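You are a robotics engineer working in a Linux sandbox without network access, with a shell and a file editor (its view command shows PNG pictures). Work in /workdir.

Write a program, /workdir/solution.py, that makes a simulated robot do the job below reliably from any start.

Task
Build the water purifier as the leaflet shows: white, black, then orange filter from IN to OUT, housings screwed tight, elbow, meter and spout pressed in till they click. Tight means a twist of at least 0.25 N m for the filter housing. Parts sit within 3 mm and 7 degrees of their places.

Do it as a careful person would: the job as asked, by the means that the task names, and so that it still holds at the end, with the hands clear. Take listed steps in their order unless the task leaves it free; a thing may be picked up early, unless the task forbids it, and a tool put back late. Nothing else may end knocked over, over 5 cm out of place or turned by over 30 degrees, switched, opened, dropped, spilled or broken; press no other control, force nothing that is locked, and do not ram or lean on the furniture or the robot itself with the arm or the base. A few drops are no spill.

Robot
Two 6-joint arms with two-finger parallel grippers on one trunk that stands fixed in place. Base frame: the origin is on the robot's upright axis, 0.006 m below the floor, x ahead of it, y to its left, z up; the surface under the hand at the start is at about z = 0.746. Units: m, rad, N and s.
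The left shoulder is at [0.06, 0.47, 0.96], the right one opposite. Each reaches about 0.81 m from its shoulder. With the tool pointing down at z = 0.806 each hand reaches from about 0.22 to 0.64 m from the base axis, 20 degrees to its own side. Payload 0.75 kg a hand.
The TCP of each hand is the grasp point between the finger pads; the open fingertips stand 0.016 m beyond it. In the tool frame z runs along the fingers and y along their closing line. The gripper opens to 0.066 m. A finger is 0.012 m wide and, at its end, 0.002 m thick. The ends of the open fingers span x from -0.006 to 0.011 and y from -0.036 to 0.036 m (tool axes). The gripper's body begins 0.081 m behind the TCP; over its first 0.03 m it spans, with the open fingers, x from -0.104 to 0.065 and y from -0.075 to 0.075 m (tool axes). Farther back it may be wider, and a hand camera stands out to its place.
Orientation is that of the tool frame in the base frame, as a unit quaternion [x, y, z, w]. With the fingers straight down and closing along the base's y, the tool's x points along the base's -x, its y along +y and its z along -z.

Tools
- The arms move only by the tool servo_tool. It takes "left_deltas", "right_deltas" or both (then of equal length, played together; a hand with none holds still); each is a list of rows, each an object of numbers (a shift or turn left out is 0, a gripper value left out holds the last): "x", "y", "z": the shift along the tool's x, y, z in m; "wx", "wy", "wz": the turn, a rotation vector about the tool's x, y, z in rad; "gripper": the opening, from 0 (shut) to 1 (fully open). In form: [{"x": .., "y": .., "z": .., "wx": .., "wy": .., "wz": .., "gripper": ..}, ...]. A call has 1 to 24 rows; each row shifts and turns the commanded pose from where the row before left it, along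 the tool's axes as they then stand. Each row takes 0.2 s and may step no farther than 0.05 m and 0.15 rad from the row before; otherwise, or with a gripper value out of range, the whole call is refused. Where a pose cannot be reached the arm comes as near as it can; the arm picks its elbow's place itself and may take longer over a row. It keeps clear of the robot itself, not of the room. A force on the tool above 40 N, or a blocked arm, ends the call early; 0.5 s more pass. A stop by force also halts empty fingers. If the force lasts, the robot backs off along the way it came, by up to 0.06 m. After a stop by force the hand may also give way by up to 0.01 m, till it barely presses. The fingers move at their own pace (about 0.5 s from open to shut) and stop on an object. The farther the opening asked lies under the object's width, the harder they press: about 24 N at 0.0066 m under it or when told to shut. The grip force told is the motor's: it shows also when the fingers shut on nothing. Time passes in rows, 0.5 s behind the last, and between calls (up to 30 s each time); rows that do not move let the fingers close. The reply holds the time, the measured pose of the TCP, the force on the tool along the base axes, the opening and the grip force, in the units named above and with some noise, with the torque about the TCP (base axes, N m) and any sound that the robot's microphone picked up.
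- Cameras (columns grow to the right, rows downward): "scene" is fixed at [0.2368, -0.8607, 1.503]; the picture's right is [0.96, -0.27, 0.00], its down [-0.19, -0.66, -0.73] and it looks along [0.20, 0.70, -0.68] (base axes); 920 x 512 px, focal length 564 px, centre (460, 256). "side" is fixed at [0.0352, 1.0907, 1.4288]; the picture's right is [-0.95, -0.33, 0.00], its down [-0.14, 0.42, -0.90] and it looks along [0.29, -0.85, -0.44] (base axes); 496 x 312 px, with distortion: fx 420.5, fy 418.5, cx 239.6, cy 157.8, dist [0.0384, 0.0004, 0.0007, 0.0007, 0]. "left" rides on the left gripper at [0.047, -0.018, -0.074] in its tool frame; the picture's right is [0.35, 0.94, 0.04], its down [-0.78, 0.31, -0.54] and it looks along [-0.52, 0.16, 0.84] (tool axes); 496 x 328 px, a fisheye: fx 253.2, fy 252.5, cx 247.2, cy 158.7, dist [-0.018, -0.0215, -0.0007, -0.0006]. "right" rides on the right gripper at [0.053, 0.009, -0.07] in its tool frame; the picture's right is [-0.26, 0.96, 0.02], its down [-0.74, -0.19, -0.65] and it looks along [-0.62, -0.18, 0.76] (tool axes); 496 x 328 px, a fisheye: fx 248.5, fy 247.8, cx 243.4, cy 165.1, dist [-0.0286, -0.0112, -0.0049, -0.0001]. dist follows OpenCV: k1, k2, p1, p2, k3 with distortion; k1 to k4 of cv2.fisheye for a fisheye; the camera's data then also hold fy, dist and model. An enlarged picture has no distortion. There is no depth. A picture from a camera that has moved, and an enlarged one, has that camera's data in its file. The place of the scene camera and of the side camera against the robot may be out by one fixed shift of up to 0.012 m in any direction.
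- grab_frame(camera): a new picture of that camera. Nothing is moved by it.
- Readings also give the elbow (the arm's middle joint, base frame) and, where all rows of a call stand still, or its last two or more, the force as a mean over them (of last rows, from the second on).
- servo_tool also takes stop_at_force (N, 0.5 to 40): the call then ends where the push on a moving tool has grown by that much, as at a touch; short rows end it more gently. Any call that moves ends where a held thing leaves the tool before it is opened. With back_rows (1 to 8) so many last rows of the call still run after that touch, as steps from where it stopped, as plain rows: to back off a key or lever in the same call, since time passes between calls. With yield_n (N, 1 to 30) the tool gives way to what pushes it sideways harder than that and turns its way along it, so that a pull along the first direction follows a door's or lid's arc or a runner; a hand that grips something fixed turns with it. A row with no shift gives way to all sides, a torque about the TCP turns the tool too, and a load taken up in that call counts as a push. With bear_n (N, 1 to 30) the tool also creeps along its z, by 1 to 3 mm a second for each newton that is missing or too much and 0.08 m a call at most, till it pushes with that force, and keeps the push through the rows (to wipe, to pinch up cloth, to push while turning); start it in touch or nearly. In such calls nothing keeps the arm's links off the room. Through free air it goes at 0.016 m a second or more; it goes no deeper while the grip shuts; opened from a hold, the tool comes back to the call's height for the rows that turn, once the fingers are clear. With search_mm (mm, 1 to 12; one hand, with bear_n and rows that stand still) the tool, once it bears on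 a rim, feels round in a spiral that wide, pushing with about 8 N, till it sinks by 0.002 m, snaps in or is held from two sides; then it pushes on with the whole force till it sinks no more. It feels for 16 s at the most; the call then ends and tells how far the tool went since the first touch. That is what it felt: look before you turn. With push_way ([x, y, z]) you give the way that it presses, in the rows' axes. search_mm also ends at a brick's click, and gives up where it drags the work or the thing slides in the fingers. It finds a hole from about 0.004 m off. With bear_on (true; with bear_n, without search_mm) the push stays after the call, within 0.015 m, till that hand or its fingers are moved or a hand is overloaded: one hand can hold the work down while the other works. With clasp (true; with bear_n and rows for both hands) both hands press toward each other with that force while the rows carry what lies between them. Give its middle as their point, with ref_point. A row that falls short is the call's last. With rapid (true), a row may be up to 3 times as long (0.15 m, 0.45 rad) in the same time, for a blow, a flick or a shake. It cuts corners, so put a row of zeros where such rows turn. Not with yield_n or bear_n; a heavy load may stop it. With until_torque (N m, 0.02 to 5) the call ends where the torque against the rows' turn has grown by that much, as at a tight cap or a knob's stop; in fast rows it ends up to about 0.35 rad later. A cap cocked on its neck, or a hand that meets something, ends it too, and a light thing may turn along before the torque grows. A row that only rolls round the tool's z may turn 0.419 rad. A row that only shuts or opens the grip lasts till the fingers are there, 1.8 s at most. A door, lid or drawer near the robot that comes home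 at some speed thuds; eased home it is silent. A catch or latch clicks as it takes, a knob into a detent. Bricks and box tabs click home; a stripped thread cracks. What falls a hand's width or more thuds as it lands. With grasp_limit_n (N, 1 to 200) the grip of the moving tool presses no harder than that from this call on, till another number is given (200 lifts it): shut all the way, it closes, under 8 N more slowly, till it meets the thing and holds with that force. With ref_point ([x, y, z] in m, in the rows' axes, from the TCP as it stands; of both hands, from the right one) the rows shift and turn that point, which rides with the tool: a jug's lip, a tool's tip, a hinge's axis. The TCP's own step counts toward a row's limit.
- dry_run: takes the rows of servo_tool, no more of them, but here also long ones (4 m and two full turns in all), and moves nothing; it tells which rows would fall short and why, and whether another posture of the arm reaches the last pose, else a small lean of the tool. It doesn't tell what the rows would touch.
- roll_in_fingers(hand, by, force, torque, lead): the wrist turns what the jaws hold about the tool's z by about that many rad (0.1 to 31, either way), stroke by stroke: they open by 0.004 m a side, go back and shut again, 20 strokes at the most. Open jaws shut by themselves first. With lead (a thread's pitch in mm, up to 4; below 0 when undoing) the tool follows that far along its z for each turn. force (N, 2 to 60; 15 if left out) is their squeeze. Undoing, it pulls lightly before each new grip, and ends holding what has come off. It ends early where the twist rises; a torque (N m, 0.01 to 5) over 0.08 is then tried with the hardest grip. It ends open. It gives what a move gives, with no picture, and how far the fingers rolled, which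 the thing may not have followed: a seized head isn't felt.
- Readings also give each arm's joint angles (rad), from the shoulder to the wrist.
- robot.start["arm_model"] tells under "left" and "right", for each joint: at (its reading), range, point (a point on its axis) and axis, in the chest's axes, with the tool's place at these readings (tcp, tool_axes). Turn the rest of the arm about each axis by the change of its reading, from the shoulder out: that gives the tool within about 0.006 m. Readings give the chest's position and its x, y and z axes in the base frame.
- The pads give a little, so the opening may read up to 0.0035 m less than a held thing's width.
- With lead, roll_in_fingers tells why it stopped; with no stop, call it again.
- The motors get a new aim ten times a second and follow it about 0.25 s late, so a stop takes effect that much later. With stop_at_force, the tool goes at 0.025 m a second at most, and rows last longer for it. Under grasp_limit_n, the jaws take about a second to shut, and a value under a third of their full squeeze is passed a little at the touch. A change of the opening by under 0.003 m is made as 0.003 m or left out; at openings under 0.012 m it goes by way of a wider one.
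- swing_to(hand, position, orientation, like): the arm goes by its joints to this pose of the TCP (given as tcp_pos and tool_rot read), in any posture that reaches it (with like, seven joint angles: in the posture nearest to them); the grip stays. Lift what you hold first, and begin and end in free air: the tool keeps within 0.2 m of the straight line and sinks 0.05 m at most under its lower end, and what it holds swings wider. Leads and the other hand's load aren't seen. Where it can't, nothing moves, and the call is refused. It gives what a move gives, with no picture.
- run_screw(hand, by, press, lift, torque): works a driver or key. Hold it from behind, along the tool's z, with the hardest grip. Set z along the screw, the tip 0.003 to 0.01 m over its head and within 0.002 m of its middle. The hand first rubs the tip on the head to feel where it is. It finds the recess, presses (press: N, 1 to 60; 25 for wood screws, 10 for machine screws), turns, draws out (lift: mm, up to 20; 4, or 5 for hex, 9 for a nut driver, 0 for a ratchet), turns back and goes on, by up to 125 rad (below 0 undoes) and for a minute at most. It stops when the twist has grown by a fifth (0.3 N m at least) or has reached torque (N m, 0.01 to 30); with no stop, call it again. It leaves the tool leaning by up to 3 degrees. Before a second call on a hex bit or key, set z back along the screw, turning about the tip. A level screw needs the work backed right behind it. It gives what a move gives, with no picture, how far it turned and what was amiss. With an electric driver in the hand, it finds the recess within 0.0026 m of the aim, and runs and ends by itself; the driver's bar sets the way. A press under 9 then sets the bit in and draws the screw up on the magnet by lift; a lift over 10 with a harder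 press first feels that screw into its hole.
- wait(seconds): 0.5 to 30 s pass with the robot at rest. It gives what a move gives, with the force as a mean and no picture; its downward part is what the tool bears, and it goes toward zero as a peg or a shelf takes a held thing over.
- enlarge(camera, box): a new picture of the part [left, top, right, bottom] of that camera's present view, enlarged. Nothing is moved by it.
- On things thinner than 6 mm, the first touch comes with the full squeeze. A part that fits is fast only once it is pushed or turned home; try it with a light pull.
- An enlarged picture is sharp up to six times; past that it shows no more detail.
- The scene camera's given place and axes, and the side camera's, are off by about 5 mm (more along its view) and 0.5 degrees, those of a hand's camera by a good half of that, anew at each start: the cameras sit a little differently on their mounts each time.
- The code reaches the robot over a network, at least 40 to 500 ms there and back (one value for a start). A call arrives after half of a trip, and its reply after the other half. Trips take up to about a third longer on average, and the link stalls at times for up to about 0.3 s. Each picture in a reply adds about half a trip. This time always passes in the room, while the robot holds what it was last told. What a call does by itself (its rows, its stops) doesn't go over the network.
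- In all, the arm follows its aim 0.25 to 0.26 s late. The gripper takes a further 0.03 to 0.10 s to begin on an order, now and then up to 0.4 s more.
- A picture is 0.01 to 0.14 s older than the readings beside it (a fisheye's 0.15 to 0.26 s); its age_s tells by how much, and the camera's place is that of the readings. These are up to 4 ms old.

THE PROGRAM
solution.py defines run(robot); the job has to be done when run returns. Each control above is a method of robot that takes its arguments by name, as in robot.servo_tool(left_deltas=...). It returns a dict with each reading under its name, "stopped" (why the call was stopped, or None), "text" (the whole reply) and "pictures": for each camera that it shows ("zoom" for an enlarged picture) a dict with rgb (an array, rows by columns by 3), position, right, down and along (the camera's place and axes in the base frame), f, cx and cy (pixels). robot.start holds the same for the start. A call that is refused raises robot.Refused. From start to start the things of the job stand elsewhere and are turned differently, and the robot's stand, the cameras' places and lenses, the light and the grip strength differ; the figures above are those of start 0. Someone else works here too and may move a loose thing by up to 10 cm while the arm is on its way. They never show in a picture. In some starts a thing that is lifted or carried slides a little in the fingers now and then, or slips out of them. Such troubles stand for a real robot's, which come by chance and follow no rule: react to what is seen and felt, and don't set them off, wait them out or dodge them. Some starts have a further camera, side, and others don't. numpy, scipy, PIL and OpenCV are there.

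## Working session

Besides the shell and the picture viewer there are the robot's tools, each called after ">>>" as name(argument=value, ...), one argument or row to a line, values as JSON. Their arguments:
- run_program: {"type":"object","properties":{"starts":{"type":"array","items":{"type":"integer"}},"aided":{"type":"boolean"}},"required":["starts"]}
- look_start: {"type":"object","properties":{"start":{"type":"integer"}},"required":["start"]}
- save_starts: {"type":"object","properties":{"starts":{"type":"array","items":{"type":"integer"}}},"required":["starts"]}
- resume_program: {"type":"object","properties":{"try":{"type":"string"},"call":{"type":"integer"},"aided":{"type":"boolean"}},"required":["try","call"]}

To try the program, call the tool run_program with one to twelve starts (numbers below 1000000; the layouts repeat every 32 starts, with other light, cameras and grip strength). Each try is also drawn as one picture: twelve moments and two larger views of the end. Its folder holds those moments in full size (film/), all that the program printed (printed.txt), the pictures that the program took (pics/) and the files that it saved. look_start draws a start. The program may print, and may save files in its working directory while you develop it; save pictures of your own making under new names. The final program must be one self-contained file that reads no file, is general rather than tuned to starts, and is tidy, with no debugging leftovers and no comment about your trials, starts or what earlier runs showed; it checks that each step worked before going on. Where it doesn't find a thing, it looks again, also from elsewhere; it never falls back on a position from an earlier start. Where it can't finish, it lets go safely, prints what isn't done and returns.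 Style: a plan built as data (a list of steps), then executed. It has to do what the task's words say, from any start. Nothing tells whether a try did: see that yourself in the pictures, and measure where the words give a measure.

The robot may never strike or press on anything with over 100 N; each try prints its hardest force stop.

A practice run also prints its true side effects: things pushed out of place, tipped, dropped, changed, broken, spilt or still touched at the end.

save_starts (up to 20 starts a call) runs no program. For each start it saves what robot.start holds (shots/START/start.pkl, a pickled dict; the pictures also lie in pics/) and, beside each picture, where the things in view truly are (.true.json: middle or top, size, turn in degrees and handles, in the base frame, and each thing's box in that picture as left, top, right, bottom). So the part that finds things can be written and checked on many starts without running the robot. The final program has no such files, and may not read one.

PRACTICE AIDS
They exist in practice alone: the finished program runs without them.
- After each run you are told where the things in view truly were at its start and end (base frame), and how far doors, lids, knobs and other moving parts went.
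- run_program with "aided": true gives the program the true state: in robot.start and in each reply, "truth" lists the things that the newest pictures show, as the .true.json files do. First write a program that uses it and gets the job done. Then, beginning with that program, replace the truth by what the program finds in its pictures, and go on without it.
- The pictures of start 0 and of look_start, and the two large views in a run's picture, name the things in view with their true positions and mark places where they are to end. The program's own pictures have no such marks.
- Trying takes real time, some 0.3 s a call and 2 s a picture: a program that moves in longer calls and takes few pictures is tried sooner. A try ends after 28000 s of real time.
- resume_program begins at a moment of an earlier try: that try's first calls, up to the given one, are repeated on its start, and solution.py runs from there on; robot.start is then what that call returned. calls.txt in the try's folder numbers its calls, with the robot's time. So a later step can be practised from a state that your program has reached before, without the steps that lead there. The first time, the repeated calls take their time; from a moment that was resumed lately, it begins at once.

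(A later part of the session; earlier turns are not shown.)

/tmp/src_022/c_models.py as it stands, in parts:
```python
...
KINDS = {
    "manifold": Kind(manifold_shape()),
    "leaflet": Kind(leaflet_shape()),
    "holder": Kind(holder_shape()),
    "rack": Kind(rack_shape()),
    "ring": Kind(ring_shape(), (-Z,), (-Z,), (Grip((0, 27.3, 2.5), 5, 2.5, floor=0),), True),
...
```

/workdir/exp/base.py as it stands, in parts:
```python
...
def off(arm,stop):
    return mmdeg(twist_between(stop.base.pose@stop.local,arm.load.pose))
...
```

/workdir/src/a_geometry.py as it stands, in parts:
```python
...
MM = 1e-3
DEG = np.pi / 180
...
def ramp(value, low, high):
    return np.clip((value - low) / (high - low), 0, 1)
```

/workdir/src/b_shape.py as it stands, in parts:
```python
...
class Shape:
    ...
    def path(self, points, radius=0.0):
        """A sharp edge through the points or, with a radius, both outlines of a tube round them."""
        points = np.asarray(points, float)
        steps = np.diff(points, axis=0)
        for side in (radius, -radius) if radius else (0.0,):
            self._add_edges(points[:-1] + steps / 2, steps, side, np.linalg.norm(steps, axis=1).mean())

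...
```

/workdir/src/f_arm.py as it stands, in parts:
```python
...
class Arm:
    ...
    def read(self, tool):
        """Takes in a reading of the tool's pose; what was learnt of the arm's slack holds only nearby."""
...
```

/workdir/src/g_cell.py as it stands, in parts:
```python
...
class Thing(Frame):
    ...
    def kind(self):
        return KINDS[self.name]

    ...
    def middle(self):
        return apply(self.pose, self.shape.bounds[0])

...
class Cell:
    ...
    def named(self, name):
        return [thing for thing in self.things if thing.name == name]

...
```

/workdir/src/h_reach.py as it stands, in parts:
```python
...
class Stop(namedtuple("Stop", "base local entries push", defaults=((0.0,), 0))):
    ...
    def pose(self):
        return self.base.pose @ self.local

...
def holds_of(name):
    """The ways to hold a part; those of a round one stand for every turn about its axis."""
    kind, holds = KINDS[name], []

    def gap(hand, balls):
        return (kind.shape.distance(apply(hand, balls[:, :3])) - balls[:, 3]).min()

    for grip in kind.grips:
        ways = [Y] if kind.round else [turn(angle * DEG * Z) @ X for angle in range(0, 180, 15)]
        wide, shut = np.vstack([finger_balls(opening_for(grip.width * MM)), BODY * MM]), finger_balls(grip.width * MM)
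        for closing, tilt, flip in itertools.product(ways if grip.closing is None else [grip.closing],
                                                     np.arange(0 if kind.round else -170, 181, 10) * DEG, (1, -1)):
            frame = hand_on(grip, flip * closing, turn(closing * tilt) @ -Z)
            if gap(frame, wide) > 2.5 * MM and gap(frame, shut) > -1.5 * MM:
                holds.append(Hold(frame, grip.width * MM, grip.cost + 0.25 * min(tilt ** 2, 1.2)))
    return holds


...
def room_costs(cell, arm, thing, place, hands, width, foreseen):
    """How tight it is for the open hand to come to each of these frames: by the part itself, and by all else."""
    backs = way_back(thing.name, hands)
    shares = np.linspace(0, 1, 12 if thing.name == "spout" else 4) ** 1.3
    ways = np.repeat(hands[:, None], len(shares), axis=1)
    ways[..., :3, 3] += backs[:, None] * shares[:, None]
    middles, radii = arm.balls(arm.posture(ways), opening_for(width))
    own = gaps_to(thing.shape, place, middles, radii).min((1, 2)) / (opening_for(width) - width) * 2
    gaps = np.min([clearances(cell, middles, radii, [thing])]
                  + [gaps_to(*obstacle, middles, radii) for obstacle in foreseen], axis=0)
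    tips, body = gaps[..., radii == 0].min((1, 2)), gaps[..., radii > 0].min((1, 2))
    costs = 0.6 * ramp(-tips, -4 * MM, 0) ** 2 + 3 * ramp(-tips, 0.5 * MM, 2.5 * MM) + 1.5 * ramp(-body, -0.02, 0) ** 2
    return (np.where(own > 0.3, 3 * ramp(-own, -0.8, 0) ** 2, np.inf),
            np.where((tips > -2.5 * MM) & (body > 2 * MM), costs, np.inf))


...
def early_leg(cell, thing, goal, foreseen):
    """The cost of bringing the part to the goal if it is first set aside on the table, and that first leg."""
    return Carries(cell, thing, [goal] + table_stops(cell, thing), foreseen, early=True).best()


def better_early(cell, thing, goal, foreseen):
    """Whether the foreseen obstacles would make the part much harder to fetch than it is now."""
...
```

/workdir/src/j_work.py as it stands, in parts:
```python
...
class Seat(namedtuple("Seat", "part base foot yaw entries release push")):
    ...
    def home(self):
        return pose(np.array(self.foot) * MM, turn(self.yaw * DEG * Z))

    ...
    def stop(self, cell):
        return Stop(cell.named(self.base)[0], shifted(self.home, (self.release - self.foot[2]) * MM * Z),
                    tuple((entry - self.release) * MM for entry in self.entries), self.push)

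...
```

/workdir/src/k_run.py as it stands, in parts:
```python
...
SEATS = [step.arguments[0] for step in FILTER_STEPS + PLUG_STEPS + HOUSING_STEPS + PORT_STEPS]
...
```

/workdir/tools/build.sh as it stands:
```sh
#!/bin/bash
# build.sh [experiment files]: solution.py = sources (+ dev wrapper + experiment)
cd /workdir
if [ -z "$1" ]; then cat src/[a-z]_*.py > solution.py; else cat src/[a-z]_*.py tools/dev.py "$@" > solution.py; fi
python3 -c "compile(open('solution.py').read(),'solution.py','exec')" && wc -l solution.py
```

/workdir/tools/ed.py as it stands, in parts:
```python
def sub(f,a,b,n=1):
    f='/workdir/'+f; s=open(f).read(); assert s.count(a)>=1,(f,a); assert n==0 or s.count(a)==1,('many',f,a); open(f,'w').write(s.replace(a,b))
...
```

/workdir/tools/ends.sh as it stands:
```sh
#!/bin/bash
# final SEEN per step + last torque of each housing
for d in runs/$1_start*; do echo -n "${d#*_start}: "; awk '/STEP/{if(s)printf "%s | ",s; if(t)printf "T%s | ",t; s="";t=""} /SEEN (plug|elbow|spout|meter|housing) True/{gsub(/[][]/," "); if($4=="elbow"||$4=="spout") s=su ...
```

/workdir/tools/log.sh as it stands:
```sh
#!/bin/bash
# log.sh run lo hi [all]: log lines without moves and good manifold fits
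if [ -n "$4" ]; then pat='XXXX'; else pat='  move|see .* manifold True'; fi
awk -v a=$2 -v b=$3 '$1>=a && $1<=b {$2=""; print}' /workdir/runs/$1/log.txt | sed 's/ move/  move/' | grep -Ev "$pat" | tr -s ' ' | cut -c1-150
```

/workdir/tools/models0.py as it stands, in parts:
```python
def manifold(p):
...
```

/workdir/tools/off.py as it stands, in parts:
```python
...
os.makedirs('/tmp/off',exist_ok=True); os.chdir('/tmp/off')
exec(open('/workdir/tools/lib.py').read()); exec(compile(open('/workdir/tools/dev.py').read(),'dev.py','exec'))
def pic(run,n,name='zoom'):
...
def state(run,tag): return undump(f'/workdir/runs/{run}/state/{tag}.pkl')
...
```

```bash
cd /workdir && cat src/j_work.py
```

```text
# ---------------------------------------------------------------------------------------------------- handling

# How far a part may have slid in the fingers: as a rule, and if it is not seen within that or has missed its place.
SLIDES = [spreads(np.array([shift, 0.3, shift]), np.array([lean, angle, lean]))
          for shift, angle, lean in ((1, 2, 0.3), (5, 10, 3), (15, 15, 5))]
MOST_TRIES_WITH_LOAD = 3


class Handler(Finder):
    """Takes parts and puts them somewhere."""

    def miss(self, thing, words):
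        if thing.parent is self.cell.table:
            thing.blanks.append(thing.middle)
        thing.lose()
        raise Trouble(words)

    def confirm(self, leg):
        """Sees, from just above it, that the part is still where it was."""
        cell, thing = self.cell, leg.thing
        before, loose = thing.pose @ leg.hold.frame, thing.parent is cell.table
        doubt = rest_doubt(thing.kind, thing.local, 3, 4 if thing.local[2, 2] < 0.9 else 0.3)
        thing.loosen_about(thing.shape.bounds[0], doubt)
        verdicts = cell.watch(thing, [leg.arm.side])
        decisive = verdicts and loose and all(norm(blank - thing.middle) > 8 * MM for blank in thing.blanks)
        if not (any(verdicts) or decisive):
            verdicts = cell.watch(thing, cell.fixed_cameras)
        if not any(verdicts) and (verdicts or loose):
            self.miss(thing, f"the {thing.name} is not where it was")
        if norm((thing.pose @ leg.hold.frame - before)[:3, 3]) > 8 * MM:
            raise Trouble(f"the {thing.name} needs another hold")

    def close_on(self, leg):
        """Shuts the fingers, and checks by their opening that the part is between them."""
        self.set_opening(leg.arm, 0)
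        if not max(leg.hold.width - 4 * MM, 2 * MM) < leg.arm.opening < leg.hold.width + 3 * MM:
            self.miss(leg.thing, f"the fingers missed the {leg.thing.name}")

    def approach(self, leg):
        """Brings the open fingers round the part."""
        thing, arm, opening = leg.thing, leg.arm, opening_for(leg.hold.width)
        way = way_back(thing.name, thing.pose @ leg.hold.frame)
        arm.shunned.append(thing.pose @ leg.hold.frame)
        self.set_opening(arm, opening)
        self.travel(arm, arm.posture(shifted(thing.pose @ leg.hold.frame, way)))
        self.confirm(leg)
        arm.way_out = opening, way
        for back in [back for back in (0.1, 0.028, 0.012, 0.004, 0) if back < norm(way)]:
            self.glide(arm, shifted(thing.pose @ leg.hold.frame, back * unit(way)))
            if back == 0.028:
                self.confirm(leg)
        arm.shunned.pop()

    def take(self, leg):
        thing, arm = leg.thing, leg.arm
        self.approach(leg)
        arm.shunned.append(arm.hand.pose)
        self.close_on(leg)
        thing.hand_over(arm.hand)
        thing.local = shifted(thing.local, -apply(thing.local, leg.hold.frame[:3, 3])[1] * Y)
        thing.loosen_about(leg.hold.frame[:3, 3], spreads(0, 0.8))
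        arm.load, arm.tries_with_load = thing, 0
        if not leg.stop.holds(thing) or (thing.clicked and not leg.stop.push):
            self.lift(arm)
        arm.shunned.pop()

    def see_load(self, arm, cameras, others=()):
        """Sees how the part sits in the fingers, where it may have slid; tells whether no camera denies it."""
        thing = arm.load
        radius = max(0.06, thing.shape.bounds[1] + 0.02) if others else None
        for doubt in SLIDES[1:] if arm.tries_with_load > 1 else SLIDES:
            thing.loosen_about(inverse(thing.local)[:3, 3], doubt)
            verdicts = self.cell.watch(thing, cameras, others, radius)
            if any(verdicts) or not verdicts:
                return True
        thing.set(arm.hand, thing.local, SLIDES[0])
        return False

    def lift(self, arm):
        """Raises the part straight out of what it stands in."""
        thing = arm.load
        if thing.depth:
            start = arm.hand.pose
            self.draw(arm, start, Z, thing.depth - MM, 9 * MM, 30 if thing.clicked else 12)
            if thing.clicked:
                self.leave_load(arm)
                raise Trouble(f"the {thing.name} sits askew and does not come out again")
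            self.glide(arm, shifted(start, (thing.depth + HOVER) * Z))
            thing.depth = 0
            self.see_load(arm, [arm.side])

    def aim(self, leg, height):
        """The frame of the hand that holds the part so high over the leg's stop."""
        return shifted(leg.stop.pose, height * Z) @ inverse(leg.thing.local)

    def line_up(self, leg, entry):
        """Brings the part to just above a height at which it enters something, by what the cameras show of both."""
        cell, arm, base, before = self.cell, leg.arm, leg.stop.base, leg.thing.local
        self.glide(arm, self.aim(leg, entry + 0.012))
        if base is cell.table:
            self.see_load(arm, [arm.side])
        else:
            cell.manifold.loosen(spreads(np.array([0.3, 0.3, 0]), 0.1 * Z))
            cell.see(cell.panorama(arm.side), cell.manifold)
            if base is not cell.manifold:
                base.loosen(spreads(0, np.array([0.7, 0.7, 0])))
            if not self.see_load(arm, cell.fixed_cameras + [arm.side], [base]) and len(leg.thing.blanks) < 2:
                leg.thing.blanks.append(leg.thing.middle)
                arm.tries_with_load = MOST_TRIES_WITH_LOAD
                raise Trouble(f"the {leg.thing.name} is not seen in the fingers")
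        if step_size(self.aim(leg, 0), leg.stop.pose @ inverse(before)) > 0.6:
            raise Trouble(f"the {leg.thing.name} slid in the fingers")
        for height in (0.008, 0.005, 0.002):
            self.glide(arm, self.aim(leg, entry + height))

    def lowest(self, leg):
        """The least height over the stop to which the hand has room to go; a pushed part may slide in the fingers."""
        thing, arm, stop = leg.thing, leg.arm, leg.stop
        balls = np.vstack([finger_balls(arm.opening), finger_balls(opening_for(leg.hold.width)), arm.body])
        heights, radii = np.arange(3, -26 if stop.push else -3.1, -0.5) * MM, balls[:, 3]
        middles = apply(self.aim(leg, 0), balls[:, :3]) + heights[:, None, None] * Z
        free = clearances(self.cell, middles, radii, [thing]).min(1) > (-2.5 if stop.push else 0.3) * MM
        free &= (heights > -3.1 * MM) | (gaps_to(thing.shape, stop.pose, middles, radii)[:, radii > 0].min(1) > 0)
        return heights[max(np.cumprod(free).sum() - 1, 0)]

    def sink(self, leg):
        """Lowers the part till it rests; where it sticks, the push grows as far as is safe there."""
        thing, arm, stop, lowest = leg.thing, leg.arm, leg.stop, self.lowest(leg)
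        thing.depth, push, trim = max(stop.entries[0], SOCKET_DEPTH), 0, np.zeros(3)
        for _ in range(24):
            before = stop.offset(thing)[2]
            aim = self.aim(leg, before - 2 * MM if push else max(before - 4 * MM, lowest))
            stopped = self.glide(arm, shifted(aim, trim), push)["stopped"]
            trim, height = trimmed(trim, stop.offset(thing) * (1, 1, 0), 3 * MM), stop.offset(thing)[2]
            if stopped or thing.clicked or height < lowest + 0.7 * MM:
                break
            if before - height < MM:
                limit = stop.push if height < 3 * MM else np.clip(stop.push, 6, np.inf if stop.holds(thing) else 12)
                if push >= limit:
                    break
                push = min(push + 6, limit)
        if push:
            self.glide(arm, self.aim(leg, height), 0)
        if not (stop.holds(thing) if stop.entries[-1] else height < 4 * MM):
            raise Trouble(f"the {thing.name} did not go down into its place")

    def let_go(self, leg):
        """Opens the fingers and backs off; the part is taken to stay as it was held."""
        thing, arm = leg.thing, leg.arm
        thing.hand_over(leg.stop.base)
        arm.load, arm.way_out = None, (opening_for(leg.hold.width), way_back(thing.name, arm.hand.pose))
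        self.back_off(arm)

    def put(self, leg):
        """Brings the held part to the leg's stop; if it stands in that already, it is only turned and pushed."""
        thing, arm, stop = leg.thing, leg.arm, leg.stop
        arm.shunned.append(self.aim(leg, 0))
        turning = straight(arm, self.aim(leg, stop.offset(thing)[2])) if stop.holds(thing) else None
        if turning is not None:
            self.follow(arm, turning, 0)
        else:
            self.lift(arm)
            self.travel(arm, arm.posture(self.aim(leg, stop.entries[0] + HOVER)))
            for entry in stop.entries:
                thing.depth = stop.entries[0] - entry
                self.line_up(leg, entry)
        self.sink(leg)
        arm.shunned.pop()
        self.let_go(leg)

    def leave_load(self, arm):
        """Opens the fingers and backs off; the part will have to be looked for."""
        thing, arm.load = arm.load, None
        thing.lose()
        arm.way_out = opening_for(arm.opening + MM), way_back(thing.name, arm.hand.pose)
        self.back_off(arm)

    def see_left(self, leg):
        """Sees whether the part stayed where it was let go."""
        self.see_at(leg.thing, leg.stop.base, leg.stop.local)

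    def put_down(self, arm):
        """Gets rid of the held part: on a free spot if that can be, else on whatever it comes to rest on below."""
        thing, arm.tries_with_load = arm.load, max(arm.tries_with_load, MOST_TRIES_WITH_LOAD) + 1
        leg = arm.tries_with_load <= MOST_TRIES_WITH_LOAD + 1 and resting_leg(self.cell, thing)
        if leg:
            self.put(leg)
            return self.see_left(leg)
        for _ in range(60):
            before = arm.hand.pose
            if self.glide(arm, shifted(before, -7 * MM * Z), 0)["stopped"] or (before - arm.hand.pose)[2, 3] < 2 * MM:
                break
        return self.leave_load(arm)

    def make_room(self, things, choose):
        """Moves away one of the fewest neighbours without which choose would give a leg for the parts."""
        cell = self.cell
        for count, thing in itertools.product((1, 2, 4), things):
            others = sorted((other for other in cell.loose if other is not thing),
                            key=lambda other: norm(other.middle - thing.middle))
            for some in itertools.combinations(others[:4], count):
                with cell.without(some):
                    freed = choose([thing])
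                for other in some if freed else ():
                    if clearing_leg(cell, other, thing):
                        return self.see_left(self.carry([other], lambda held: clearing_leg(cell, held[0], thing)))
        raise OutOfReach(f"no hand can bring the {things[0].name} to its place")

    def settle_others(self, things):
        """Puts down any other part that is still held, and finds any that got lost."""
        for other in self.cell.things:
            if other not in things and self.cell.arm_with(other):
                self.put_down(self.cell.arm_with(other))
            if other not in things and not other.parent and other.last_seen is not None and not self.locate(other):
                other.last_seen = None

    def carry(self, things, choose):
        """Does the leg that choose gives for the parts, and gives it back.

        Where the leg ends is chosen anew once it is seen how the part really sits in the fingers."""
        self.settle_others(things)
        arm = next(filter(None, map(self.cell.arm_with, things)), None)
        if not arm:
            leg = choose(things)
            if not leg:
                self.make_room(things, choose)
                raise Trouble(f"the {things[0].name} was hemmed in")
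            self.take(leg)
            arm = leg.arm
        leg = arm.tries_with_load < MOST_TRIES_WITH_LOAD and choose([arm.load])
        if not leg:
            self.put_down(arm)
            raise Trouble(f"the {things[0].name} needs another hold")
        arm.tries_with_load += 1
        self.put(leg)
        return leg

    def free_hands(self):
        for arm in self.cell.arms.values():
            self.back_off(arm)

    def withdraw(self):
        """Puts down what is still held, and takes both hands away."""
        for arm in self.cell.arms.values():
            if arm.load:
                self.put_down(arm)
        self.park_both()


# ---------------------------------------------------------------------------------------------------- building

SCREW_PUSH = 4
SEATED_TORQUE, TIGHT_READING = 0.35, 0.5
MOST_TURN, STROKE_RESERVE = 2000 * DEG, 15 * DEG


class Seat(namedtuple("Seat", "part base foot yaw entries release push")):
    """Where a part belongs on a base: its foot (mm) and yaw (degrees), the heights at which the foot meets something
    on the way down, the height at which the part is let go, and the hardest push (N) that it gets."""

    @property
    def home(self):
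        return pose(np.array(self.foot) * MM, turn(self.yaw * DEG * Z))

    @property
    def loosely(self):
        """The seat of a fitting that is only stood in its port."""
        return self._replace(release=self.entries[0] - LOOSE_DEPTH / MM, push=0)

    def stop(self, cell):
        return Stop(cell.named(self.base)[0], shifted(self.home, (self.release - self.foot[2]) * MM * Z),
                    tuple((entry - self.release) * MM for entry in self.entries), self.push)

    def has(self, thing, height=1.8 * MM, angle=6 * DEG):
        """Whether the part was seen in the seat, at most so high over its home and so far turned."""
        off = inverse(self.home) @ thing.local
        yaw = 0 if thing.kind.round else abs(yaw_of(off[:3, 0]))
        return (isinstance(thing.parent, Thing) and thing.parent.name == self.base and norm(off[:2, 3]) < 2.5 * MM
                and off[2, 3] < height and max(angle_between(off[:3, 2], Z), yaw) < angle)

    def takes(self, thing):
        """Whether the part may go home now. A click locks a fitting's turn, so that has to be seen right before."""
        return thing.kind.round or (self.has(thing, 7 * MM, 20 * DEG) and not thing.clicked)


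class Builder(Handler):
    """Fits the parts."""

    def find_again(self, thing, seat):
        """Looks for a lost part, first in the seat if it was last seen over that; an insert is hidden there."""
        goal = seat.stop(self.cell)
        over = thing.last_seen is not None and norm((thing.last_seen - goal.pose[:3, 3])[:2]) < thing.shape.bounds[1]
        guess = (goal.base, seat.home) if over and thing.kind.round and seat.part not in INSERTS else None
        if not self.locate(thing, guess):
            if not (over and seat.part in INSERTS):
                raise Trouble(f"the {thing.name} was not found")
            thing.set(goal.base, seat.home, SEAT_DOUBT)
        if goal.holds(thing) and thing.parent is not goal.base:
            if not self.see_at(thing, goal.base, inverse(goal.base.pose) @ thing.pose):
                raise Trouble(f"the {thing.name} was not found")
        if thing.parent is goal.base:
            thing.depth = max(goal.entries[0], SOCKET_DEPTH)

    def bring(self, seat, is_there):
        """Carries a part to the seat, leg by leg, till it is seen to be there; gives the part."""
        cell, goal = self.cell, seat.stop(self.cell)
        for _ in range(7):
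            things = [thing for thing in cell.named(seat.part) if not thing.fitted]
            for thing in things:
                if not thing.parent:
                    self.find_again(thing, seat)
                if is_there(thing):
                    return thing
            things = [thing for thing in things if cell.arm_with(thing) or goal.holds(thing)] or things
            stop = goal if seat.takes(things[0]) else seat.loosely.stop(cell)
            leg = self.carry(things, lambda some: next_leg(cell, some, stop)[1])
            if leg.last and seat.part in INSERTS:
                leg.thing.set(goal.base, seat.home, SEAT_DOUBT)
            elif not (leg.last and seat.part == "ring" and self.see_at(leg.thing, goal.base, seat.home)):
                self.see_left(leg)
        raise Trouble(f"the {seat.part} did not get home")

    def set_aside(self, seats):
        """Moves the parts that would be out of reach behind the manifold once those before them stand on it."""
        cell, homes, foreseen = self.cell, {"manifold": pose()}, []
        for i, seat in enumerate(seats):
            goal = seat.stop(cell)
            goal = goal._replace(base=cell.manifold, local=homes[seat.base] @ goal.local)
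            if all(later.part != seat.part for later in seats[i + 1:]):
                for thing in cell.named(seat.part):
                    if not thing.parent and thing.last_seen is not None:
                        self.locate(thing)
                    if cell.arm_with(thing) or (thing in cell.loose and better_early(cell, thing, goal, foreseen)):
                        with contextlib.suppress(OutOfReach):
                            self.see_left(self.carry([thing], lambda some: early_leg(cell, some[0], goal, foreseen)[1]))
            homes[seat.part] = homes[seat.base] @ seat.home
            foreseen.append((KINDS[seat.part].shape, cell.manifold.pose @ homes[seat.part]))

    def stand_loosely(self, seat, barring):
        """Stands a fitting loosely in its port now, if the part of the other seat would bar its way there later."""
        cell, goal = self.cell, seat.stop(self.cell)
        thing, foreseen = cell.named(seat.part)[0], [(KINDS[barring.part].shape, barring.stop(cell).pose)]
        leg = thing in cell.loose and next_leg(cell, [thing], goal, foreseen)[1]
        if not (leg and leg.last):
            self.bring(seat, lambda fitting: fitting.parent is goal.base and goal.holds(fitting))

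    def place(self, seat):
        self.bring(seat, seat.has).fitted = True

    def click_in(self, seat):
        self.bring(seat, lambda thing: thing.clicked and seat.has(thing)).fitted = True

    def swivel(self, leg, start, end, push=None, **options):
        """Turns the hand clockwise about the axis of the part, from one angle past the leg's hold to another."""
        place, angles = leg.thing.pose, np.linspace(start, end, 2 + int(abs(end - start) / (7.5 * DEG)))[1:]
        hands = place @ frames(np.zeros(3), spin(2, -angles)) @ leg.hold.frame
        if push is not None:
            hands[:, 2, 3] = leg.arm.hand.pose[2, 3]
        reply = self.follow(leg.arm, leg.arm.posture(hands), push, **options)
        lag = yaw_of((inverse(place) @ leg.arm.hand.pose @ inverse(hands[-1]) @ place)[:3, 0])
        return reply, end - lag

    def tighten(self, leg, angle):
        """Goes on in small steps from where the twist began to grow; tells whether the housing then is tight."""
        for start in angle + np.arange(3) * 6 * DEG:
            reply, _ = self.swivel(leg, start, start + 6 * DEG, SCREW_PUSH)
            if reply[f"{leg.arm.side}_wrist_torque"][2] > TIGHT_READING:
                return True
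        return False

    def screw_down(self, leg, stroke):
        """Turns the housing, stroke by stroke, till it is tight."""
        for _ in range(int(MOST_TURN / stroke)):
            self.close_on(leg)
            reply, angle = self.swivel(leg, 0, stroke, SCREW_PUSH, until_torque=SEATED_TORQUE)
            seated = "torque" in (reply["stopped"] or "") or reply[f"{leg.arm.side}_wrist_torque"][2] > SEATED_TORQUE
            if seated and self.tighten(leg, angle):
                return
            self.set_opening(leg.arm, FULL_OPENING)
            self.swivel(leg, angle, 0)
        raise Trouble("the housing did not get tight")

    def screw_on(self, seat):
        cell = self.cell
        thing = self.bring(seat, lambda housing: seat.has(housing, 9 * MM))
        thing.set(cell.manifold, shifted(seat.home, 3 * MM * Z), spreads(np.array([0.5, 0.5, 3]), 0.3))
        leg, span = longest_stroke(cell, thing)
        self.approach(leg)
        leg.arm.shunned.append(leg.arm.hand.pose)
        thing.local = shifted(thing.local, (seat.home[2, 3] + 3 * MM - thing.local[2, 3]) * Z)
        self.screw_down(leg, max(span - STROKE_RESERVE, 0.7 * span))
        self.back_off(leg.arm)
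        thing.fitted = self.see_at(thing, cell.manifold, seat.home) and seat.has(thing)
        if not thing.fitted:
            raise Trouble("the housing is not down on its ring")
```

```bash
cd /workdir && cat > /tmp/e.py <<'EOF'
import sys; sys.path.insert(0,'/workdir/tools')
from ed import *
sub('src/h_reach.py','''    kind, holds = KINDS[name], []

''','''    kind, holds = KINDS[name], []
    tilts = np.arange(0 if kind.round else -170, 181, 5 if len(kind.grips) == 1 else 10) * DEG

''')
sub('src/h_reach.py','''        for closing, tilt, flip in itertools.product(ways if grip.closing is None else [grip.closing],
                                                     np.arange(0 if kind.round else -170, 181, 10) * DEG, (1, -1)):
''','''        for closing, tilt, flip in itertools.product(ways if grip.closing is None else [grip.closing], tilts, (1, -1)):
''')
sub('src/h_reach.py','''    costs = 0.6 * ramp(-tips, -4 * MM, 0) ** 2 + 3 * ramp(-tips, 0.5 * MM, 2.5 * MM) + 1.5 * ramp(-body, -0.02, 0) ** 2
''','''    costs = (0.6 * ramp(-tips, -4 * MM, 0) ** 2 + 3 * ramp(-tips, 0.5 * MM, 2.5 * MM)
             + 1.5 * ramp(-body, -0.02, 0) ** 2 + 3 * ramp(-body, -2 * MM, MM))
''')
sub('src/h_reach.py','''(body > 2 * MM), costs''','''(body > -MM), costs''')
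EOF
python3 /tmp/e.py; tools/build.sh exp/full.py; cat > /tmp/t.py <<'EOF'
exec(open('/workdir/tools/off.py').read())
b=state('027_start20','s7'); 
c=b.cell
p=[t for t in c.named('plug') if abs(t.middle[1]-0.014)<0.02][0]
fore=[(KINDS[s.part].shape,c.manifold.pose@s.home) for s in SEATS[:3]]
g=SEATS[5].stop(c); g=g._replace(base=c.manifold,local=SEATS[2].home@g.local)
import time; t=time.time()
print(better_early(c,p,g,fore),time.time()-t)
cost,leg=early_leg(c,p,g,fore); print(cost,leg.arm.side,np.degrees(np.arccos(-leg.hold.frame[2,2])),leg.stop.pose[:3,3],time.time()-t)
EOF
python3 /tmp/t.py; cat tools/lib.py; cat exp/full.py
```

```text
2763 solution.py
True 1.6131365299224854
7.266415119171143 left 35.0 [0.5 0.3 0.7] 2.6816842555999756
import os; os.environ['OMP_NUM_THREADS']='1'; os.environ['OPENBLAS_NUM_THREADS']='1'
import sys,pickle,time,glob,json
for _f in LIB if 'LIB' in globals() else sorted(glob.glob('/workdir/src/[a-z]_*.py')): exec(compile(open(_f).read(),_f,'exec'))
np.set_printoptions(precision=2,suppress=True,linewidth=200)
def load(run): return pickle.load(open(f'/workdir/runs/{run}/log.pkl','rb'))
def save(im,name='a'): cv2.imwrite(f'/workdir/v/{name}.png',np.ascontiguousarray(im[...,::-1]))
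def tile(ims,cols):
    h=max(i.shape[0] for i in ims);w=max(i.shape[1] for i in ims); M=np.zeros((h*((len(ims)+cols-1)//cols),w*cols,3),np.uint8)
    for k,i in enumerate(ims): M[k//cols*h:k//cols*h+i.shape[0],k%cols*w:k%cols*w+i.shape[1]]=i
    return M
def draw(v,items,size=300,text='',crop=True,rgb=None):
    # items: list of (shape,place,screens)
    ss=[v.sight(*it) for it in items]; px=np.vstack([s.pixels for s in ss]); src=v.image.clip(0,255).astype(np.uint8) if rgb is None else rgb
    if crop and len(px): lo,hi=px.min(0),px.max(0); c=(lo+hi)/2; r=(hi-lo).max()*.6+6; w=h=size
    else: c=v.size/2; r=v.size.max()/2; w=size; h=int(size*v.size[1]/v.size.max())
    k=size/(2*r); off=np.array([w,h])/2-k*c
    im=cv2.warpAffine(src,np.array([[k,0,off[0]],[0,k,off[1]]]),(w,h),flags=cv2.INTER_CUBIC)
    for x,y in np.round(px*k+off).astype(int):
        if 0<=x<w-1 and 0<=y<h: im[y,x]=(255,0,255); im[y,x+1]=(255,255,0)
    for i,t in enumerate(text.split('\n')): cv2.putText(im,t,(2,12+12*i),0,.4,(0,255,255),1)
    return im
ATTEMPTS=7
def run(robot):
    run_steps(robot,PLAN)
```

>>> run_program(
  starts=[20,52,84],
)

```text
start 20: the program ran to its end; ended at 1723 s after 1212 calls; force stops 0; side effects: none; picture: runs/028_start20/film.png
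truly, at the start (base frame, m): sealing ring middle [0.33, 0.11, 0.758], turned 95.0 degrees; white filter middle [0.565, -0.193, 0.789], turned 88.0 degrees; filter plug middle [0.591, 0.014, 0.75], turned 24.0 degrees; sealing ring middle [0.343, 0.021, 0.758], turned 103.0 degrees; black filter middle [0.633, -0.121, 0.789], turned 38.0 degrees; filter plug middle [0.617, 0.113, 0.75], turned -27.0 degrees; sealing ring middle [0.356, -0.067, 0.758], turned -78.0 degrees; orange filter middle [0.585, -0.306, 0.789], turned 113.0 degrees; filter plug middle [0.7, -0.242, 0.75], turned -13.0 degrees; inlet strainer middle [0.452, -0.214, 0.75], turned 120.0 degrees; flow restrictor middle [0.407, -0.441, 0.75], turned 84.0 degrees; filter housing middle [0.368, 0.455, 0.771], turned 97.0 degrees; filter housing middle [0.531, 0.231, 0.771], turned 25.0 degrees; filter housing middle [0.42, 0.3, 0.771], turned -131.0 degrees; inlet elbow middle [0.582, 0.496, 0.751], turned 175.0 degrees; pressure meter middle [0.601, 0.34, 0.762], turned 20.0 degrees
truly, at the end (base frame, m): sealing ring middle [0.499, 0.103, 0.774], turned -49.0 degrees; white filter middle [0.5, 0.103, 0.835], turned 124.0 degrees; filter plug middle [0.499, 0.103, 0.883], turned 130.0 degrees; sealing ring middle [0.511, 0.014, 0.774], turned 120.0 degrees; black filter middle [0.51, 0.014, 0.835], turned 45.0 degrees; filter plug middle [0.52, -0.075, 0.883], turned -20.0 degrees; sealing ring middle [0.52, -0.076, 0.774], turned -42.0 degrees; orange filter middle [0.52, -0.076, 0.835], turned -158.0 degrees; filter plug middle [0.51, 0.013, 0.883], turned 14.0 degrees; inlet strainer middle [0.418, 0.129, 0.78], turned -168.0 degrees; flow restrictor middle [0.447, -0.12, 0.78], turned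 -110.0 degrees; filter housing middle [0.5, 0.103, 0.838], turned 108.0 degrees; filter housing middle [0.521, -0.076, 0.838], turned 125.0 degrees; filter housing middle [0.51, 0.014, 0.838], turned 115.0 degrees; inlet elbow middle [0.417, 0.136, 0.818], turned -83.0 degrees; pressure meter middle [0.427, 0.049, 0.794], turned 77.0 degrees
DONE 918:elbow needs another hold
calls 1212 pics 307 sim 1723s cpu 116s mem 275MB

start 52: the program ran to its end; ended at 1743 s after 1140 calls; force stops 0; side effects: none; picture: runs/028_start52/film.png
truly, at the start (base frame, m): sealing ring middle [0.33, 0.11, 0.758], turned 95.0 degrees; white filter middle [0.565, -0.193, 0.789], turned 88.0 degrees; filter plug middle [0.591, 0.014, 0.75], turned 24.0 degrees; sealing ring middle [0.343, 0.021, 0.758], turned 103.0 degrees; black filter middle [0.633, -0.121, 0.789], turned 38.0 degrees; filter plug middle [0.617, 0.113, 0.75], turned -27.0 degrees; sealing ring middle [0.356, -0.067, 0.758], turned -78.0 degrees; orange filter middle [0.585, -0.306, 0.789], turned 113.0 degrees; filter plug middle [0.7, -0.242, 0.75], turned -13.0 degrees; inlet strainer middle [0.452, -0.215, 0.75], turned 120.0 degrees; flow restrictor middle [0.407, -0.441, 0.75], turned 84.0 degrees; filter housing middle [0.368, 0.455, 0.771], turned 97.0 degrees; filter housing middle [0.531, 0.231, 0.771], turned 25.0 degrees; filter housing middle [0.42, 0.3, 0.771], turned -131.0 degrees; inlet elbow middle [0.582, 0.496, 0.751], turned 175.0 degrees; pressure meter middle [0.601, 0.339, 0.762], turned 20.0 degrees
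truly, at the end (base frame, m): sealing ring middle [0.5, 0.102, 0.774], turned -79.0 degrees; white filter middle [0.5, 0.103, 0.835], turned 55.0 degrees; filter plug middle [0.499, 0.103, 0.883], turned -170.0 degrees; sealing ring middle [0.511, 0.014, 0.774], turned 27.0 degrees; black filter middle [0.511, 0.014, 0.835], turned 4.0 degrees; filter plug middle [0.52, -0.075, 0.883], turned -19.0 degrees; sealing ring middle [0.52, -0.076, 0.774], turned -81.0 degrees; orange filter middle [0.521, -0.076, 0.835], turned -159.0 degrees; filter plug middle [0.511, 0.014, 0.883], turned 13.0 degrees; inlet strainer middle [0.418, 0.129, 0.78], turned -175.0 degrees; flow restrictor middle [0.448, -0.12, 0.78], turned -110.0 degrees; filter housing middle [0.5, 0.103, 0.838], turned -164.0 degrees; filter housing middle [0.521, -0.076, 0.838], turned 125.0 degrees; filter housing middle [0.51, 0.013, 0.838], turned 116.0 degrees; inlet elbow middle [0.417, 0.136, 0.818], turned -83.0 degrees; pressure meter middle [0.427, 0.049, 0.794], turned 96.0 degrees
DONE 
calls 1140 pics 281 sim 1743s cpu 108s mem 288MB

start 84: the program ran to its end; ended at 1671 s after 1154 calls; force stops 0; side effects: none; picture: runs/028_start84/film.png
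truly, at the start (base frame, m): sealing ring middle [0.33, 0.11, 0.758], turned 95.0 degrees; white filter middle [0.565, -0.193, 0.789], turned 88.0 degrees; filter plug middle [0.591, 0.014, 0.75], turned 24.0 degrees; sealing ring middle [0.343, 0.021, 0.758], turned 103.0 degrees; black filter middle [0.633, -0.121, 0.789], turned 38.0 degrees; filter plug middle [0.617, 0.113, 0.75], turned -27.0 degrees; sealing ring middle [0.356, -0.067, 0.758], turned -78.0 degrees; orange filter middle [0.585, -0.306, 0.789], turned 113.0 degrees; filter plug middle [0.7, -0.242, 0.75], turned -13.0 degrees; inlet strainer middle [0.452, -0.214, 0.75], turned 120.0 degrees; flow restrictor middle [0.407, -0.441, 0.75], turned 84.0 degrees; filter housing middle [0.368, 0.455, 0.771], turned 97.0 degrees; filter housing middle [0.531, 0.231, 0.771], turned 25.0 degrees; filter housing middle [0.42, 0.3, 0.771], turned -131.0 degrees; inlet elbow middle [0.582, 0.496, 0.751], turned 175.0 degrees; pressure meter middle [0.601, 0.34, 0.762], turned 20.0 degrees
truly, at the end (base frame, m): sealing ring middle [0.5, 0.103, 0.774], turned -49.0 degrees; white filter middle [0.501, 0.102, 0.835], turned 53.0 degrees; filter plug middle [0.502, 0.1, 0.883], turned 19.0 degrees; sealing ring middle [0.51, 0.014, 0.774], turned 134.0 degrees; black filter middle [0.51, 0.014, 0.835], turned 63.0 degrees; filter plug middle [0.521, -0.076, 0.883], turned -20.0 degrees; sealing ring middle [0.52, -0.075, 0.774], turned -81.0 degrees; orange filter middle [0.521, -0.076, 0.835], turned -160.0 degrees; filter plug middle [0.51, 0.014, 0.883], turned 14.0 degrees; inlet strainer middle [0.418, 0.128, 0.78], turned -157.0 degrees; flow restrictor middle [0.447, -0.12, 0.78], turned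 -111.0 degrees; filter housing middle [0.5, 0.103, 0.838], turned 82.0 degrees; filter housing middle [0.521, -0.076, 0.838], turned 125.0 degrees; filter housing middle [0.51, 0.014, 0.838], turned 155.0 degrees; inlet elbow middle [0.417, 0.136, 0.818], turned -84.0 degrees; pressure meter middle [0.427, 0.049, 0.794], turned 86.0 degrees
DONE 
calls 1154 pics 283 sim 1670s cpu 112s mem 246MB
```

```bash
cd /workdir && tools/ends.sh 028; grep -n "STEP" runs/028_start84/log.txt | cut -c1-90; grep "white filter" runs/028_start84/log.txt | cut -c1-170 | tail -22
```

```text
20: p-29.5 | p102.6 | p102.7 | p103. | h4.9 | T1.1 | h5. | T0.73 | h4.8 | T0.88 | el 21. y89.9 | sp 22.2 y-178. | m2.7 | sp 21.1 y-178.7 | 
52: p-29.9 | p102.5 | p103. | p103. | h4.9 | T1.01 | h5. | T0.94 | h4.9 | T0.87 | el 21.2 y89.7 | m2.9 | sp 20.7 y179.7 | 
84: p-29.6 | p103.1 | p102.7 | p102.9 | h5.1 | T0.98 | h5. | T0.87 | h5.1 | T0.99 | el 21.1 y89.4 | sp 23.3 y-179.8 | m2.8 | sp 21. y-178.8 | 
1:   0    0.0 STEP 0 look over the table
20:  39    9.4 STEP 1 learn the errors of the left arm
39:  62   66.4 STEP 2 learn the errors of the right arm
59:  87  115.3 STEP 3 find the remaining parts
61:  87  115.3 STEP 4 lay a ring round the white filter's boss
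106: 119  157.0 STEP 5 lay a ring round the black filter's boss
153: 153  199.9 STEP 6 lay a ring round the orange filter's boss
198: 184  231.0 STEP 7 set aside the parts that would get out of reach
241: 215  281.9 STEP 8 set the white filter on its spigot
301: 256  352.2 STEP 9 set the black filter on its spigot
362: 296  391.9 STEP 10 set the orange filter on its spigot
430: 338  432.9 STEP 11 push a plug into the white filter
494: 379  481.8 STEP 12 push a plug into the black filter
560: 422  529.5 STEP 13 push a plug into the orange filter
628: 465  578.6 STEP 14 set aside the parts that would get out of reach
633: 465  578.6 STEP 15 screw a housing tight over the black filter
791: 593  792.7 STEP 16 screw a housing tight over the white filter
918: 690  958.9 STEP 17 screw a housing tight over the orange filter
1049: 797 1140.0 STEP 18 put the strainer into IN
1093: 827 1173.5 STEP 19 put the restrictor into OUT
1135: 858 1213.1 STEP 20 click the elbow into IN
1268: 970 1389.5 STEP 21 bring the spout over early if the meter would bar its way
1402:1068 1545.7 STEP 22 click the meter into its port
1468:1111 1594.8 STEP 23 click the spout into OUT
1513:1150 1663.6 STEP 24 take the hands away
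 220  310.0    see right white filter True e0.73 c0.99 s1.00 [-0.2  0.3  1.1  0.2 -0.1  0. ]
 222  311.6    see right white filter True e0.85 c0.99 s1.00 [ 0.7  0.   1.9  0.5 -0.3 -0. ]
 226  315.9 CLOSED white filter op 36.0 of 38.5 [ 0.3 -0.1 -0.1  0.1  0.1 -0. ]
 230  319.0    see right white filter True e0.84 c0.99 s0.97 [-0.6 -1.6  1.4  0.6 -0.6  0. ]
 230  319.0   INHAND white filter [-0.5 -0.7  0.3 -0.8 -0.1  0. ]
 230  319.0 LEG white filter 2.2 0.0s right held tilt 50>50 w37 from [ 566.2 -196.2  821.7] to [ 0. 90. 16.] yaw -40 True
 236  335.8    see scene white filter True e0.82 c0.99 s0.88 [ 0.6 -0.8  2.   0.8  0.1 -0.1]
 237  335.8    see side white filter True e0.93 c0.81 s0.50 [-0.2  1.1 -0.7 -0.1  0.   0. ]
 238  335.8    see right white filter True e0.81 c0.99 s0.97 [-0.6 -1.2 -0.   0.4 -0.3 -0. ]
 238  335.8   INHAND white filter [ 0.   0.1  0.4  0.7 -0.2 -0. ]
 254  352.2    see right white filter True e0.73 c1.00 s0.99 [ 1.1 -0.9 -1.3  0.3 -2.4  0.6]
 255  352.2    see scene white filter True e0.83 c0.99 s0.95 [ 0.9  0.2  0.4 -0.1  0.4 -0.2]
 256  352.2    see side white filter True e0.93 c0.99 s0.92 [-0.2 -0.5  0.1  0.3 -0.2 -0. ]
 256  352.2 SEEN white filter True [ -0.   90.2  17.1   1.3  -3.1 -39.9]
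 338  432.9 STEP 11 push a plug into the white filter
 357  463.4    see scene white filter True e0.85 c0.99 s0.56 [-0.2 -0.   0.1 -0.1  0.   0. ]
 358  463.4    see side white filter True e0.82 c1.00 s0.53 [-0.2  0.2 -0.4 -0.  -0.   0.1]
 359  463.4    see left white filter True e0.98 c1.00 s0.44 [-0.   0.1 -0.1  0.2  0.2  0. ]
 377  481.8    see left white filter True e0.99 c1.00 s0.75 [-0.7  0.9  0.6  0.4  0.1  0.2]
 378  481.8    see scene white filter True e0.99 c0.99 s0.53 [-0.2  0.3  0.3  0.6 -0.8  0.6]
 379  481.8    see side white filter True e0.97 c1.00 s0.46 [-0.1  0.1 -0.3 -0.4  0.  -0.4]
 593  792.7 STEP 16 screw a housing tight over the white filter
```

```bash
cd /workdir && tools/log.sh 028_start84 238 256 all; echo; tools/log.sh 028_start84 360 379 | grep -v " see "; echo; for d in runs/02[678]_*; do echo -n "$d "; grep "SEEN .* filter True" $d/log.txt | sed 's/.*\[//; s/\]//' | awk '{printf "z%.1f l%.1f | ", $3, sqrt($4*$4+$5*$5)}'; grep "SEEN plug True" $d/log.txt | sed 's/.*\[//; s/\]//' | awk '$3>50{y=$2; if(y>45)y-=90; if(y<-45)y+=90; printf "p%.1f ", sqrt($1*$1+y*y)}'; echo; done; grep -n "def filter_shape" -A16 src/c_models.py; sed -n 23,32p src/c_models.py
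```

```text
238 see right manifold True e0.65 c0.65 s0.24 [-0.4 -0.3 0.4 0. -0.1 0. ]
238 see right white filter True e0.81 c0.99 s0.97 [-0.6 -1.2 -0. 0.4 -0.3 -0. ]
238 INHAND white filter [ 0. 0.1 0.4 0.7 -0.2 -0. ]
239 move right 1 err [ 0.3 0.4 -0.6 0. -0.1 0. ] F [1.4 4. 2.2] T [-0.12, 0.13, -0.1] op 36.0
239 at [ 0.5 90.4 39.5 -0.1 0. -40. ]
240 move right 1 err [-0.1 -0.5 -0.9 0. -0.1 0. ] F [0.3 2.1 3. ] T [-0.09, 0.11, -0.07] op 36.0
240 at [ 0. 89.5 36.1 -0.1 0. -40. ]
241 move right 1 err [-0.2 1.1 1.5 0.2 0.2 0.2] F [ -9.6 -15. 0.2] T [0.15, -0.12, 0.11] op 36.0
241 at [ -0.3 91.5 35.5 0.1 -0.3 -39.8]
242 move right 1 err [ 0.1 -0.6 -0.7 0.1 -0.1 0.2] F [1.6 3.4 1.9] T [-0.11, 0.15, -0.13] op 36.0 push 0
242 at [ 0.2 89.5 30.9 -0.1 -0. -39.8]
243 move right 1 err [ 0.6 0.1 2.8 0.1 -0.4 0. ] F [-10.1 -16.4 2.6] T [0.02, 0.15, 0.01] op 36.0 push 0
243 at [ 1.1 90. 29.7 -0.4 -0. -40. ]
244 move right 1 err [ 0.3 0.5 3.6 0.1 -0.4 -0.1] F [3.1 3.5 4.9] T [-0.28, 0.27, -0.13] op 36.0 push 0
244 at [ 0.9 90.6 29.3 -0.5 -0.1 -40.1]
245 move right 1 err [-0.8 -1.2 -3.7 -0. 0.6 -0.4] F [3.4 6. 5.3] T [0.28, -0.09, -0.04] op 36.0 push 6
245 at [ -2.1 88.9 23.6 0.6 -0. -40.4]
246 move right 1 err [-2. -1.3 -5.3 -0.6 0.5 -0.2] F [ -8.4 -12. 6.3] T [-0.06, 0.25, -0.05] op 36.0 push 6
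246 at [ -2. 88.7 16.2 0.6 0.5 -40.2]
247 move right 1 err [-1.6 -0.6 1.6 -0.3 -0.1 -0.1] F [ -8.7 -12.6 9.9] T [-0.2, 0.31, -0.09] op 36.0 push 6
247 at [ 0.5 90.3 15.8 -0. 0.4 -40.1]
248 move right 1 err [-0.8 -0.3 1.9 -0.1 -0.1 -0.3] F [-3.3 -4.4 15. ] T [0.2, 0.07, 0.08] op 36.0 push 12
248 at [ 1.4 90.9 15.7 -0.1 0.1 -40.3]
249 move right 1 err [ 0.6 -0.2 -0. 0.4 0.1 -0.4] F [11.6 20.5 -4.9] T [0.03, 0.02, -0.06] op 36.0 push 0
249 at [ 0.6 90.3 15.7 0. -0.4 -40.4]
251 move right 1 err [-0.6 -0.5 -1.7 -0.2 -0.1 -0. ] F [ 3.6 5.7 -5.6] T [0.09, -0.11, 0.1] op 51.0 push 0
252 move right 1 err [-0.4 -0.5 -1.4 -0.2 -0.1 0.1] F [ 3.2 4.8 -6.4] T [0.1, -0.11, 0.13] op 51.0 push 0
253 move right 3 err [ 0. -0.7 -1.6 -0.3 0. -0.1] F [ 2.3 3.6 -5.7] T [0.11, -0.12, 0.11] op 51.0 push 0
254 see right manifold True e0.81 c0.08 s0.35 [ 0.1 0.3 0. 0. -0.1 0. ]
254 see right white filter True e0.73 c1.00 s0.99 [ 1.1 -0.9 -1.3 0.3 -2.4 0.6]
255 see scene manifold True e0.89 c0.82 s0.67 [ 0. 0.1 -0. -0. 0. 0. ]
255 see scene white filter True e0.83 c0.99 s0.95 [ 0.9 0.2 0.4 -0.1 0.4 -0.2]
256 see side manifold True e0.95 c0.62 s0.36 [0.1 0.1 0.1 0. 0. 0. ]
256 see side white filter True e0.93 c0.99 s0.92 [-0.2 -0.5 0.1 0.3 -0.2 -0. ]
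256 SEEN white filter True [ -0. 90.2 17.1 1.3 -3.1 -39.9]
256 STEP 9 set the black filter on its spigot
256 LEG black filter 2.1 0.0s right tilt 40>40 w38 from [ 632.8 -123. 789.1] to [ 0. 0. 16.] yaw -30 True

360 at [ 2.5 86.6 119.3 1.4 -3.2 -9.7]
361 at [ 3.3 85.4 116.4 1.1 -3.3 -9.7]
362 at [ 1.7 84.4 113. 1.3 -3.1 -10. ]
363 at [ 2.2 85. 109.5 1.3 -3.5 -9.6]
364 at [ 2.6 84.7 109.1 1.1 -3. -9.6]
365 at [ 2. 86.4 106.7 1.4 -3.2 -9.5]
366 at [ 2. 86.4 106.7 1.3 -3.1 -9.8]
367 at [ 2.4 86. 106.3 1.2 -3.1 -9.8]
368 at [ 2.1 86.4 104.7 1.3 -3.5 -9.6]
369 at [ 2. 86.5 104.7 1.6 -3.4 -9.6]
370 at [ 1.6 87.9 102.4 1.8 -3.5 -9.6]
371 at [ 1.9 87.5 102.4 1.8 -3.7 -9.6]
372 at [ 1.8 86.9 102.7 1.4 -3.4 -9.5]
379 SEEN plug True [ 1.7 86.2 103.1 1.1 -1.9 -7.5]
379 STEP 12 push a plug into the black filter
379 LEG plug 2.9 0.4s right tilt 35>35 w24 from [ 698.8 -245.2 750.2] to [ 0. 0. 86.5] yaw 0 True

runs/026_start1 z16.2 l0.9 | z16.4 l0.1 | z16.2 l0.3 | p0.5 p1.0 p0.4 
runs/026_start10 z16.5 l0.4 | z16.5 l0.2 | z16.7 l0.4 | p0.8 p0.3 p0.9 
runs/026_start11 z16.1 l0.2 | z16.2 l0.3 | z16.4 l0.6 | p0.5 p0.3 p0.3 
runs/026_start32 z16.3 l1.0 | z16.4 l0.5 | z16.2 l0.3 | p0.9 p0.3 p0.5 
runs/026_start34 z15.1 l3.8 | z16.1 l0.6 | z17.1 l0.4 | z16.3 l1.0 | p0.9 p0.7 p0.8 
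runs/026_start35 z16.2 l0.2 | z16.4 l0.3 | z16.3 l0.1 | p1.2 p1.1 p0.1 
runs/026_start37 z15.9 l0.4 | z16.2 l0.1 | z16.2 l0.2 | p0.4 p0.2 p0.3 
runs/026_start4 z16.3 l0.3 | z16.5 l0.5 | z16.4 l0.5 | p0.9 p0.4 p0.3 
runs/026_start7 z16.5 l0.1 | z16.4 l0.1 | z16.7 l0.3 | p0.5 p1.0 p0.4 
runs/026_start9 z16.5 l0.5 | z-29.4 l0.2 | z16.4 l1.0 | z22.8 l4.2 | z16.6 l1.1 | p1.2 p0.7 p0.9 
runs/027_start16 z-30.0 l0.0 | z16.0 l0.5 | z16.8 l0.6 | z16.5 l0.4 | p0.6 p1.3 p0.5 
runs/027_start17 z16.3 l0.2 | z16.2 l0.1 | z16.3 l0.3 | p0.4 p0.2 p0.5 
runs/027_start18 z16.5 l0.5 | z16.4 l0.2 | z16.4 l0.3 | p0.2 p0.6 p1.4 
runs/027_start19 z16.2 l0.4 | z16.2 l0.1 | z16.3 l0.4 | p0.3 p0.4 p0.9 
runs/027_start20 z16.2 l0.6 | z16.5 l0.0 | z16.3 l0.5 | p0.4 p1.3 
runs/027_start21 z16.5 l0.4 | z16.8 l0.5 | z16.3 l0.3 | p0.8 p0.8 p1.9 
runs/028_start20 z20.6 l3.6 | z16.3 l0.9 | z16.5 l0.4 | z16.3 l0.4 | p0.6 p0.6 p0.9 
runs/028_start52 z16.2 l0.2 | z16.2 l0.1 | z16.2 l0.2 | p0.4 p1.5 p0.8 
runs/028_start84 z17.1 l3.4 | z16.2 l0.1 | z16.4 l0.3 | p4.2 p0.3 p0.1 
44:def filter_shape(colour):
45-    shape = Shape(2.5)
46-    shape.colour = colour
47-    shape.drum(19, 6, 89, rims=(False, False))
48-    shape.colour = "grey"
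49-    for low, end in ((0, 0), (89, 95)):
50-        shape.drum(19.5, low, low + 6, painted=False)
51-        shape.circle((0, 0, end), 8.5)
52-        shape.paint(ring_of((0, 0, end), 14, Z, 6))
53-    return shape
54-
55-
56-def plug_shape():
57-    shape = Shape(2.0)
58-    shape.colour = "yellow"
59-    shape.drum(7.1, 0, 8.5, rims=(True, False), painted=False)
60-    shape.drum(12, 8.5, 16)
    shape.colour = "grey"
    for y in BOSSES.values():
        shape.drum(24.5, 0, 14, (0, y, 0), painted=False)
        shape.face(22.5, 16, 2, (0, y, 0), painted=0)
        shape.drum(7, 16, 32, (0, y, 0), rims=(False, True), painted=False)
    for end in (1, -1):
        shape.hull(list(itertools.product((-44, -16), (140 * end, 170 * end), (-30, -24))))
    return shape
```

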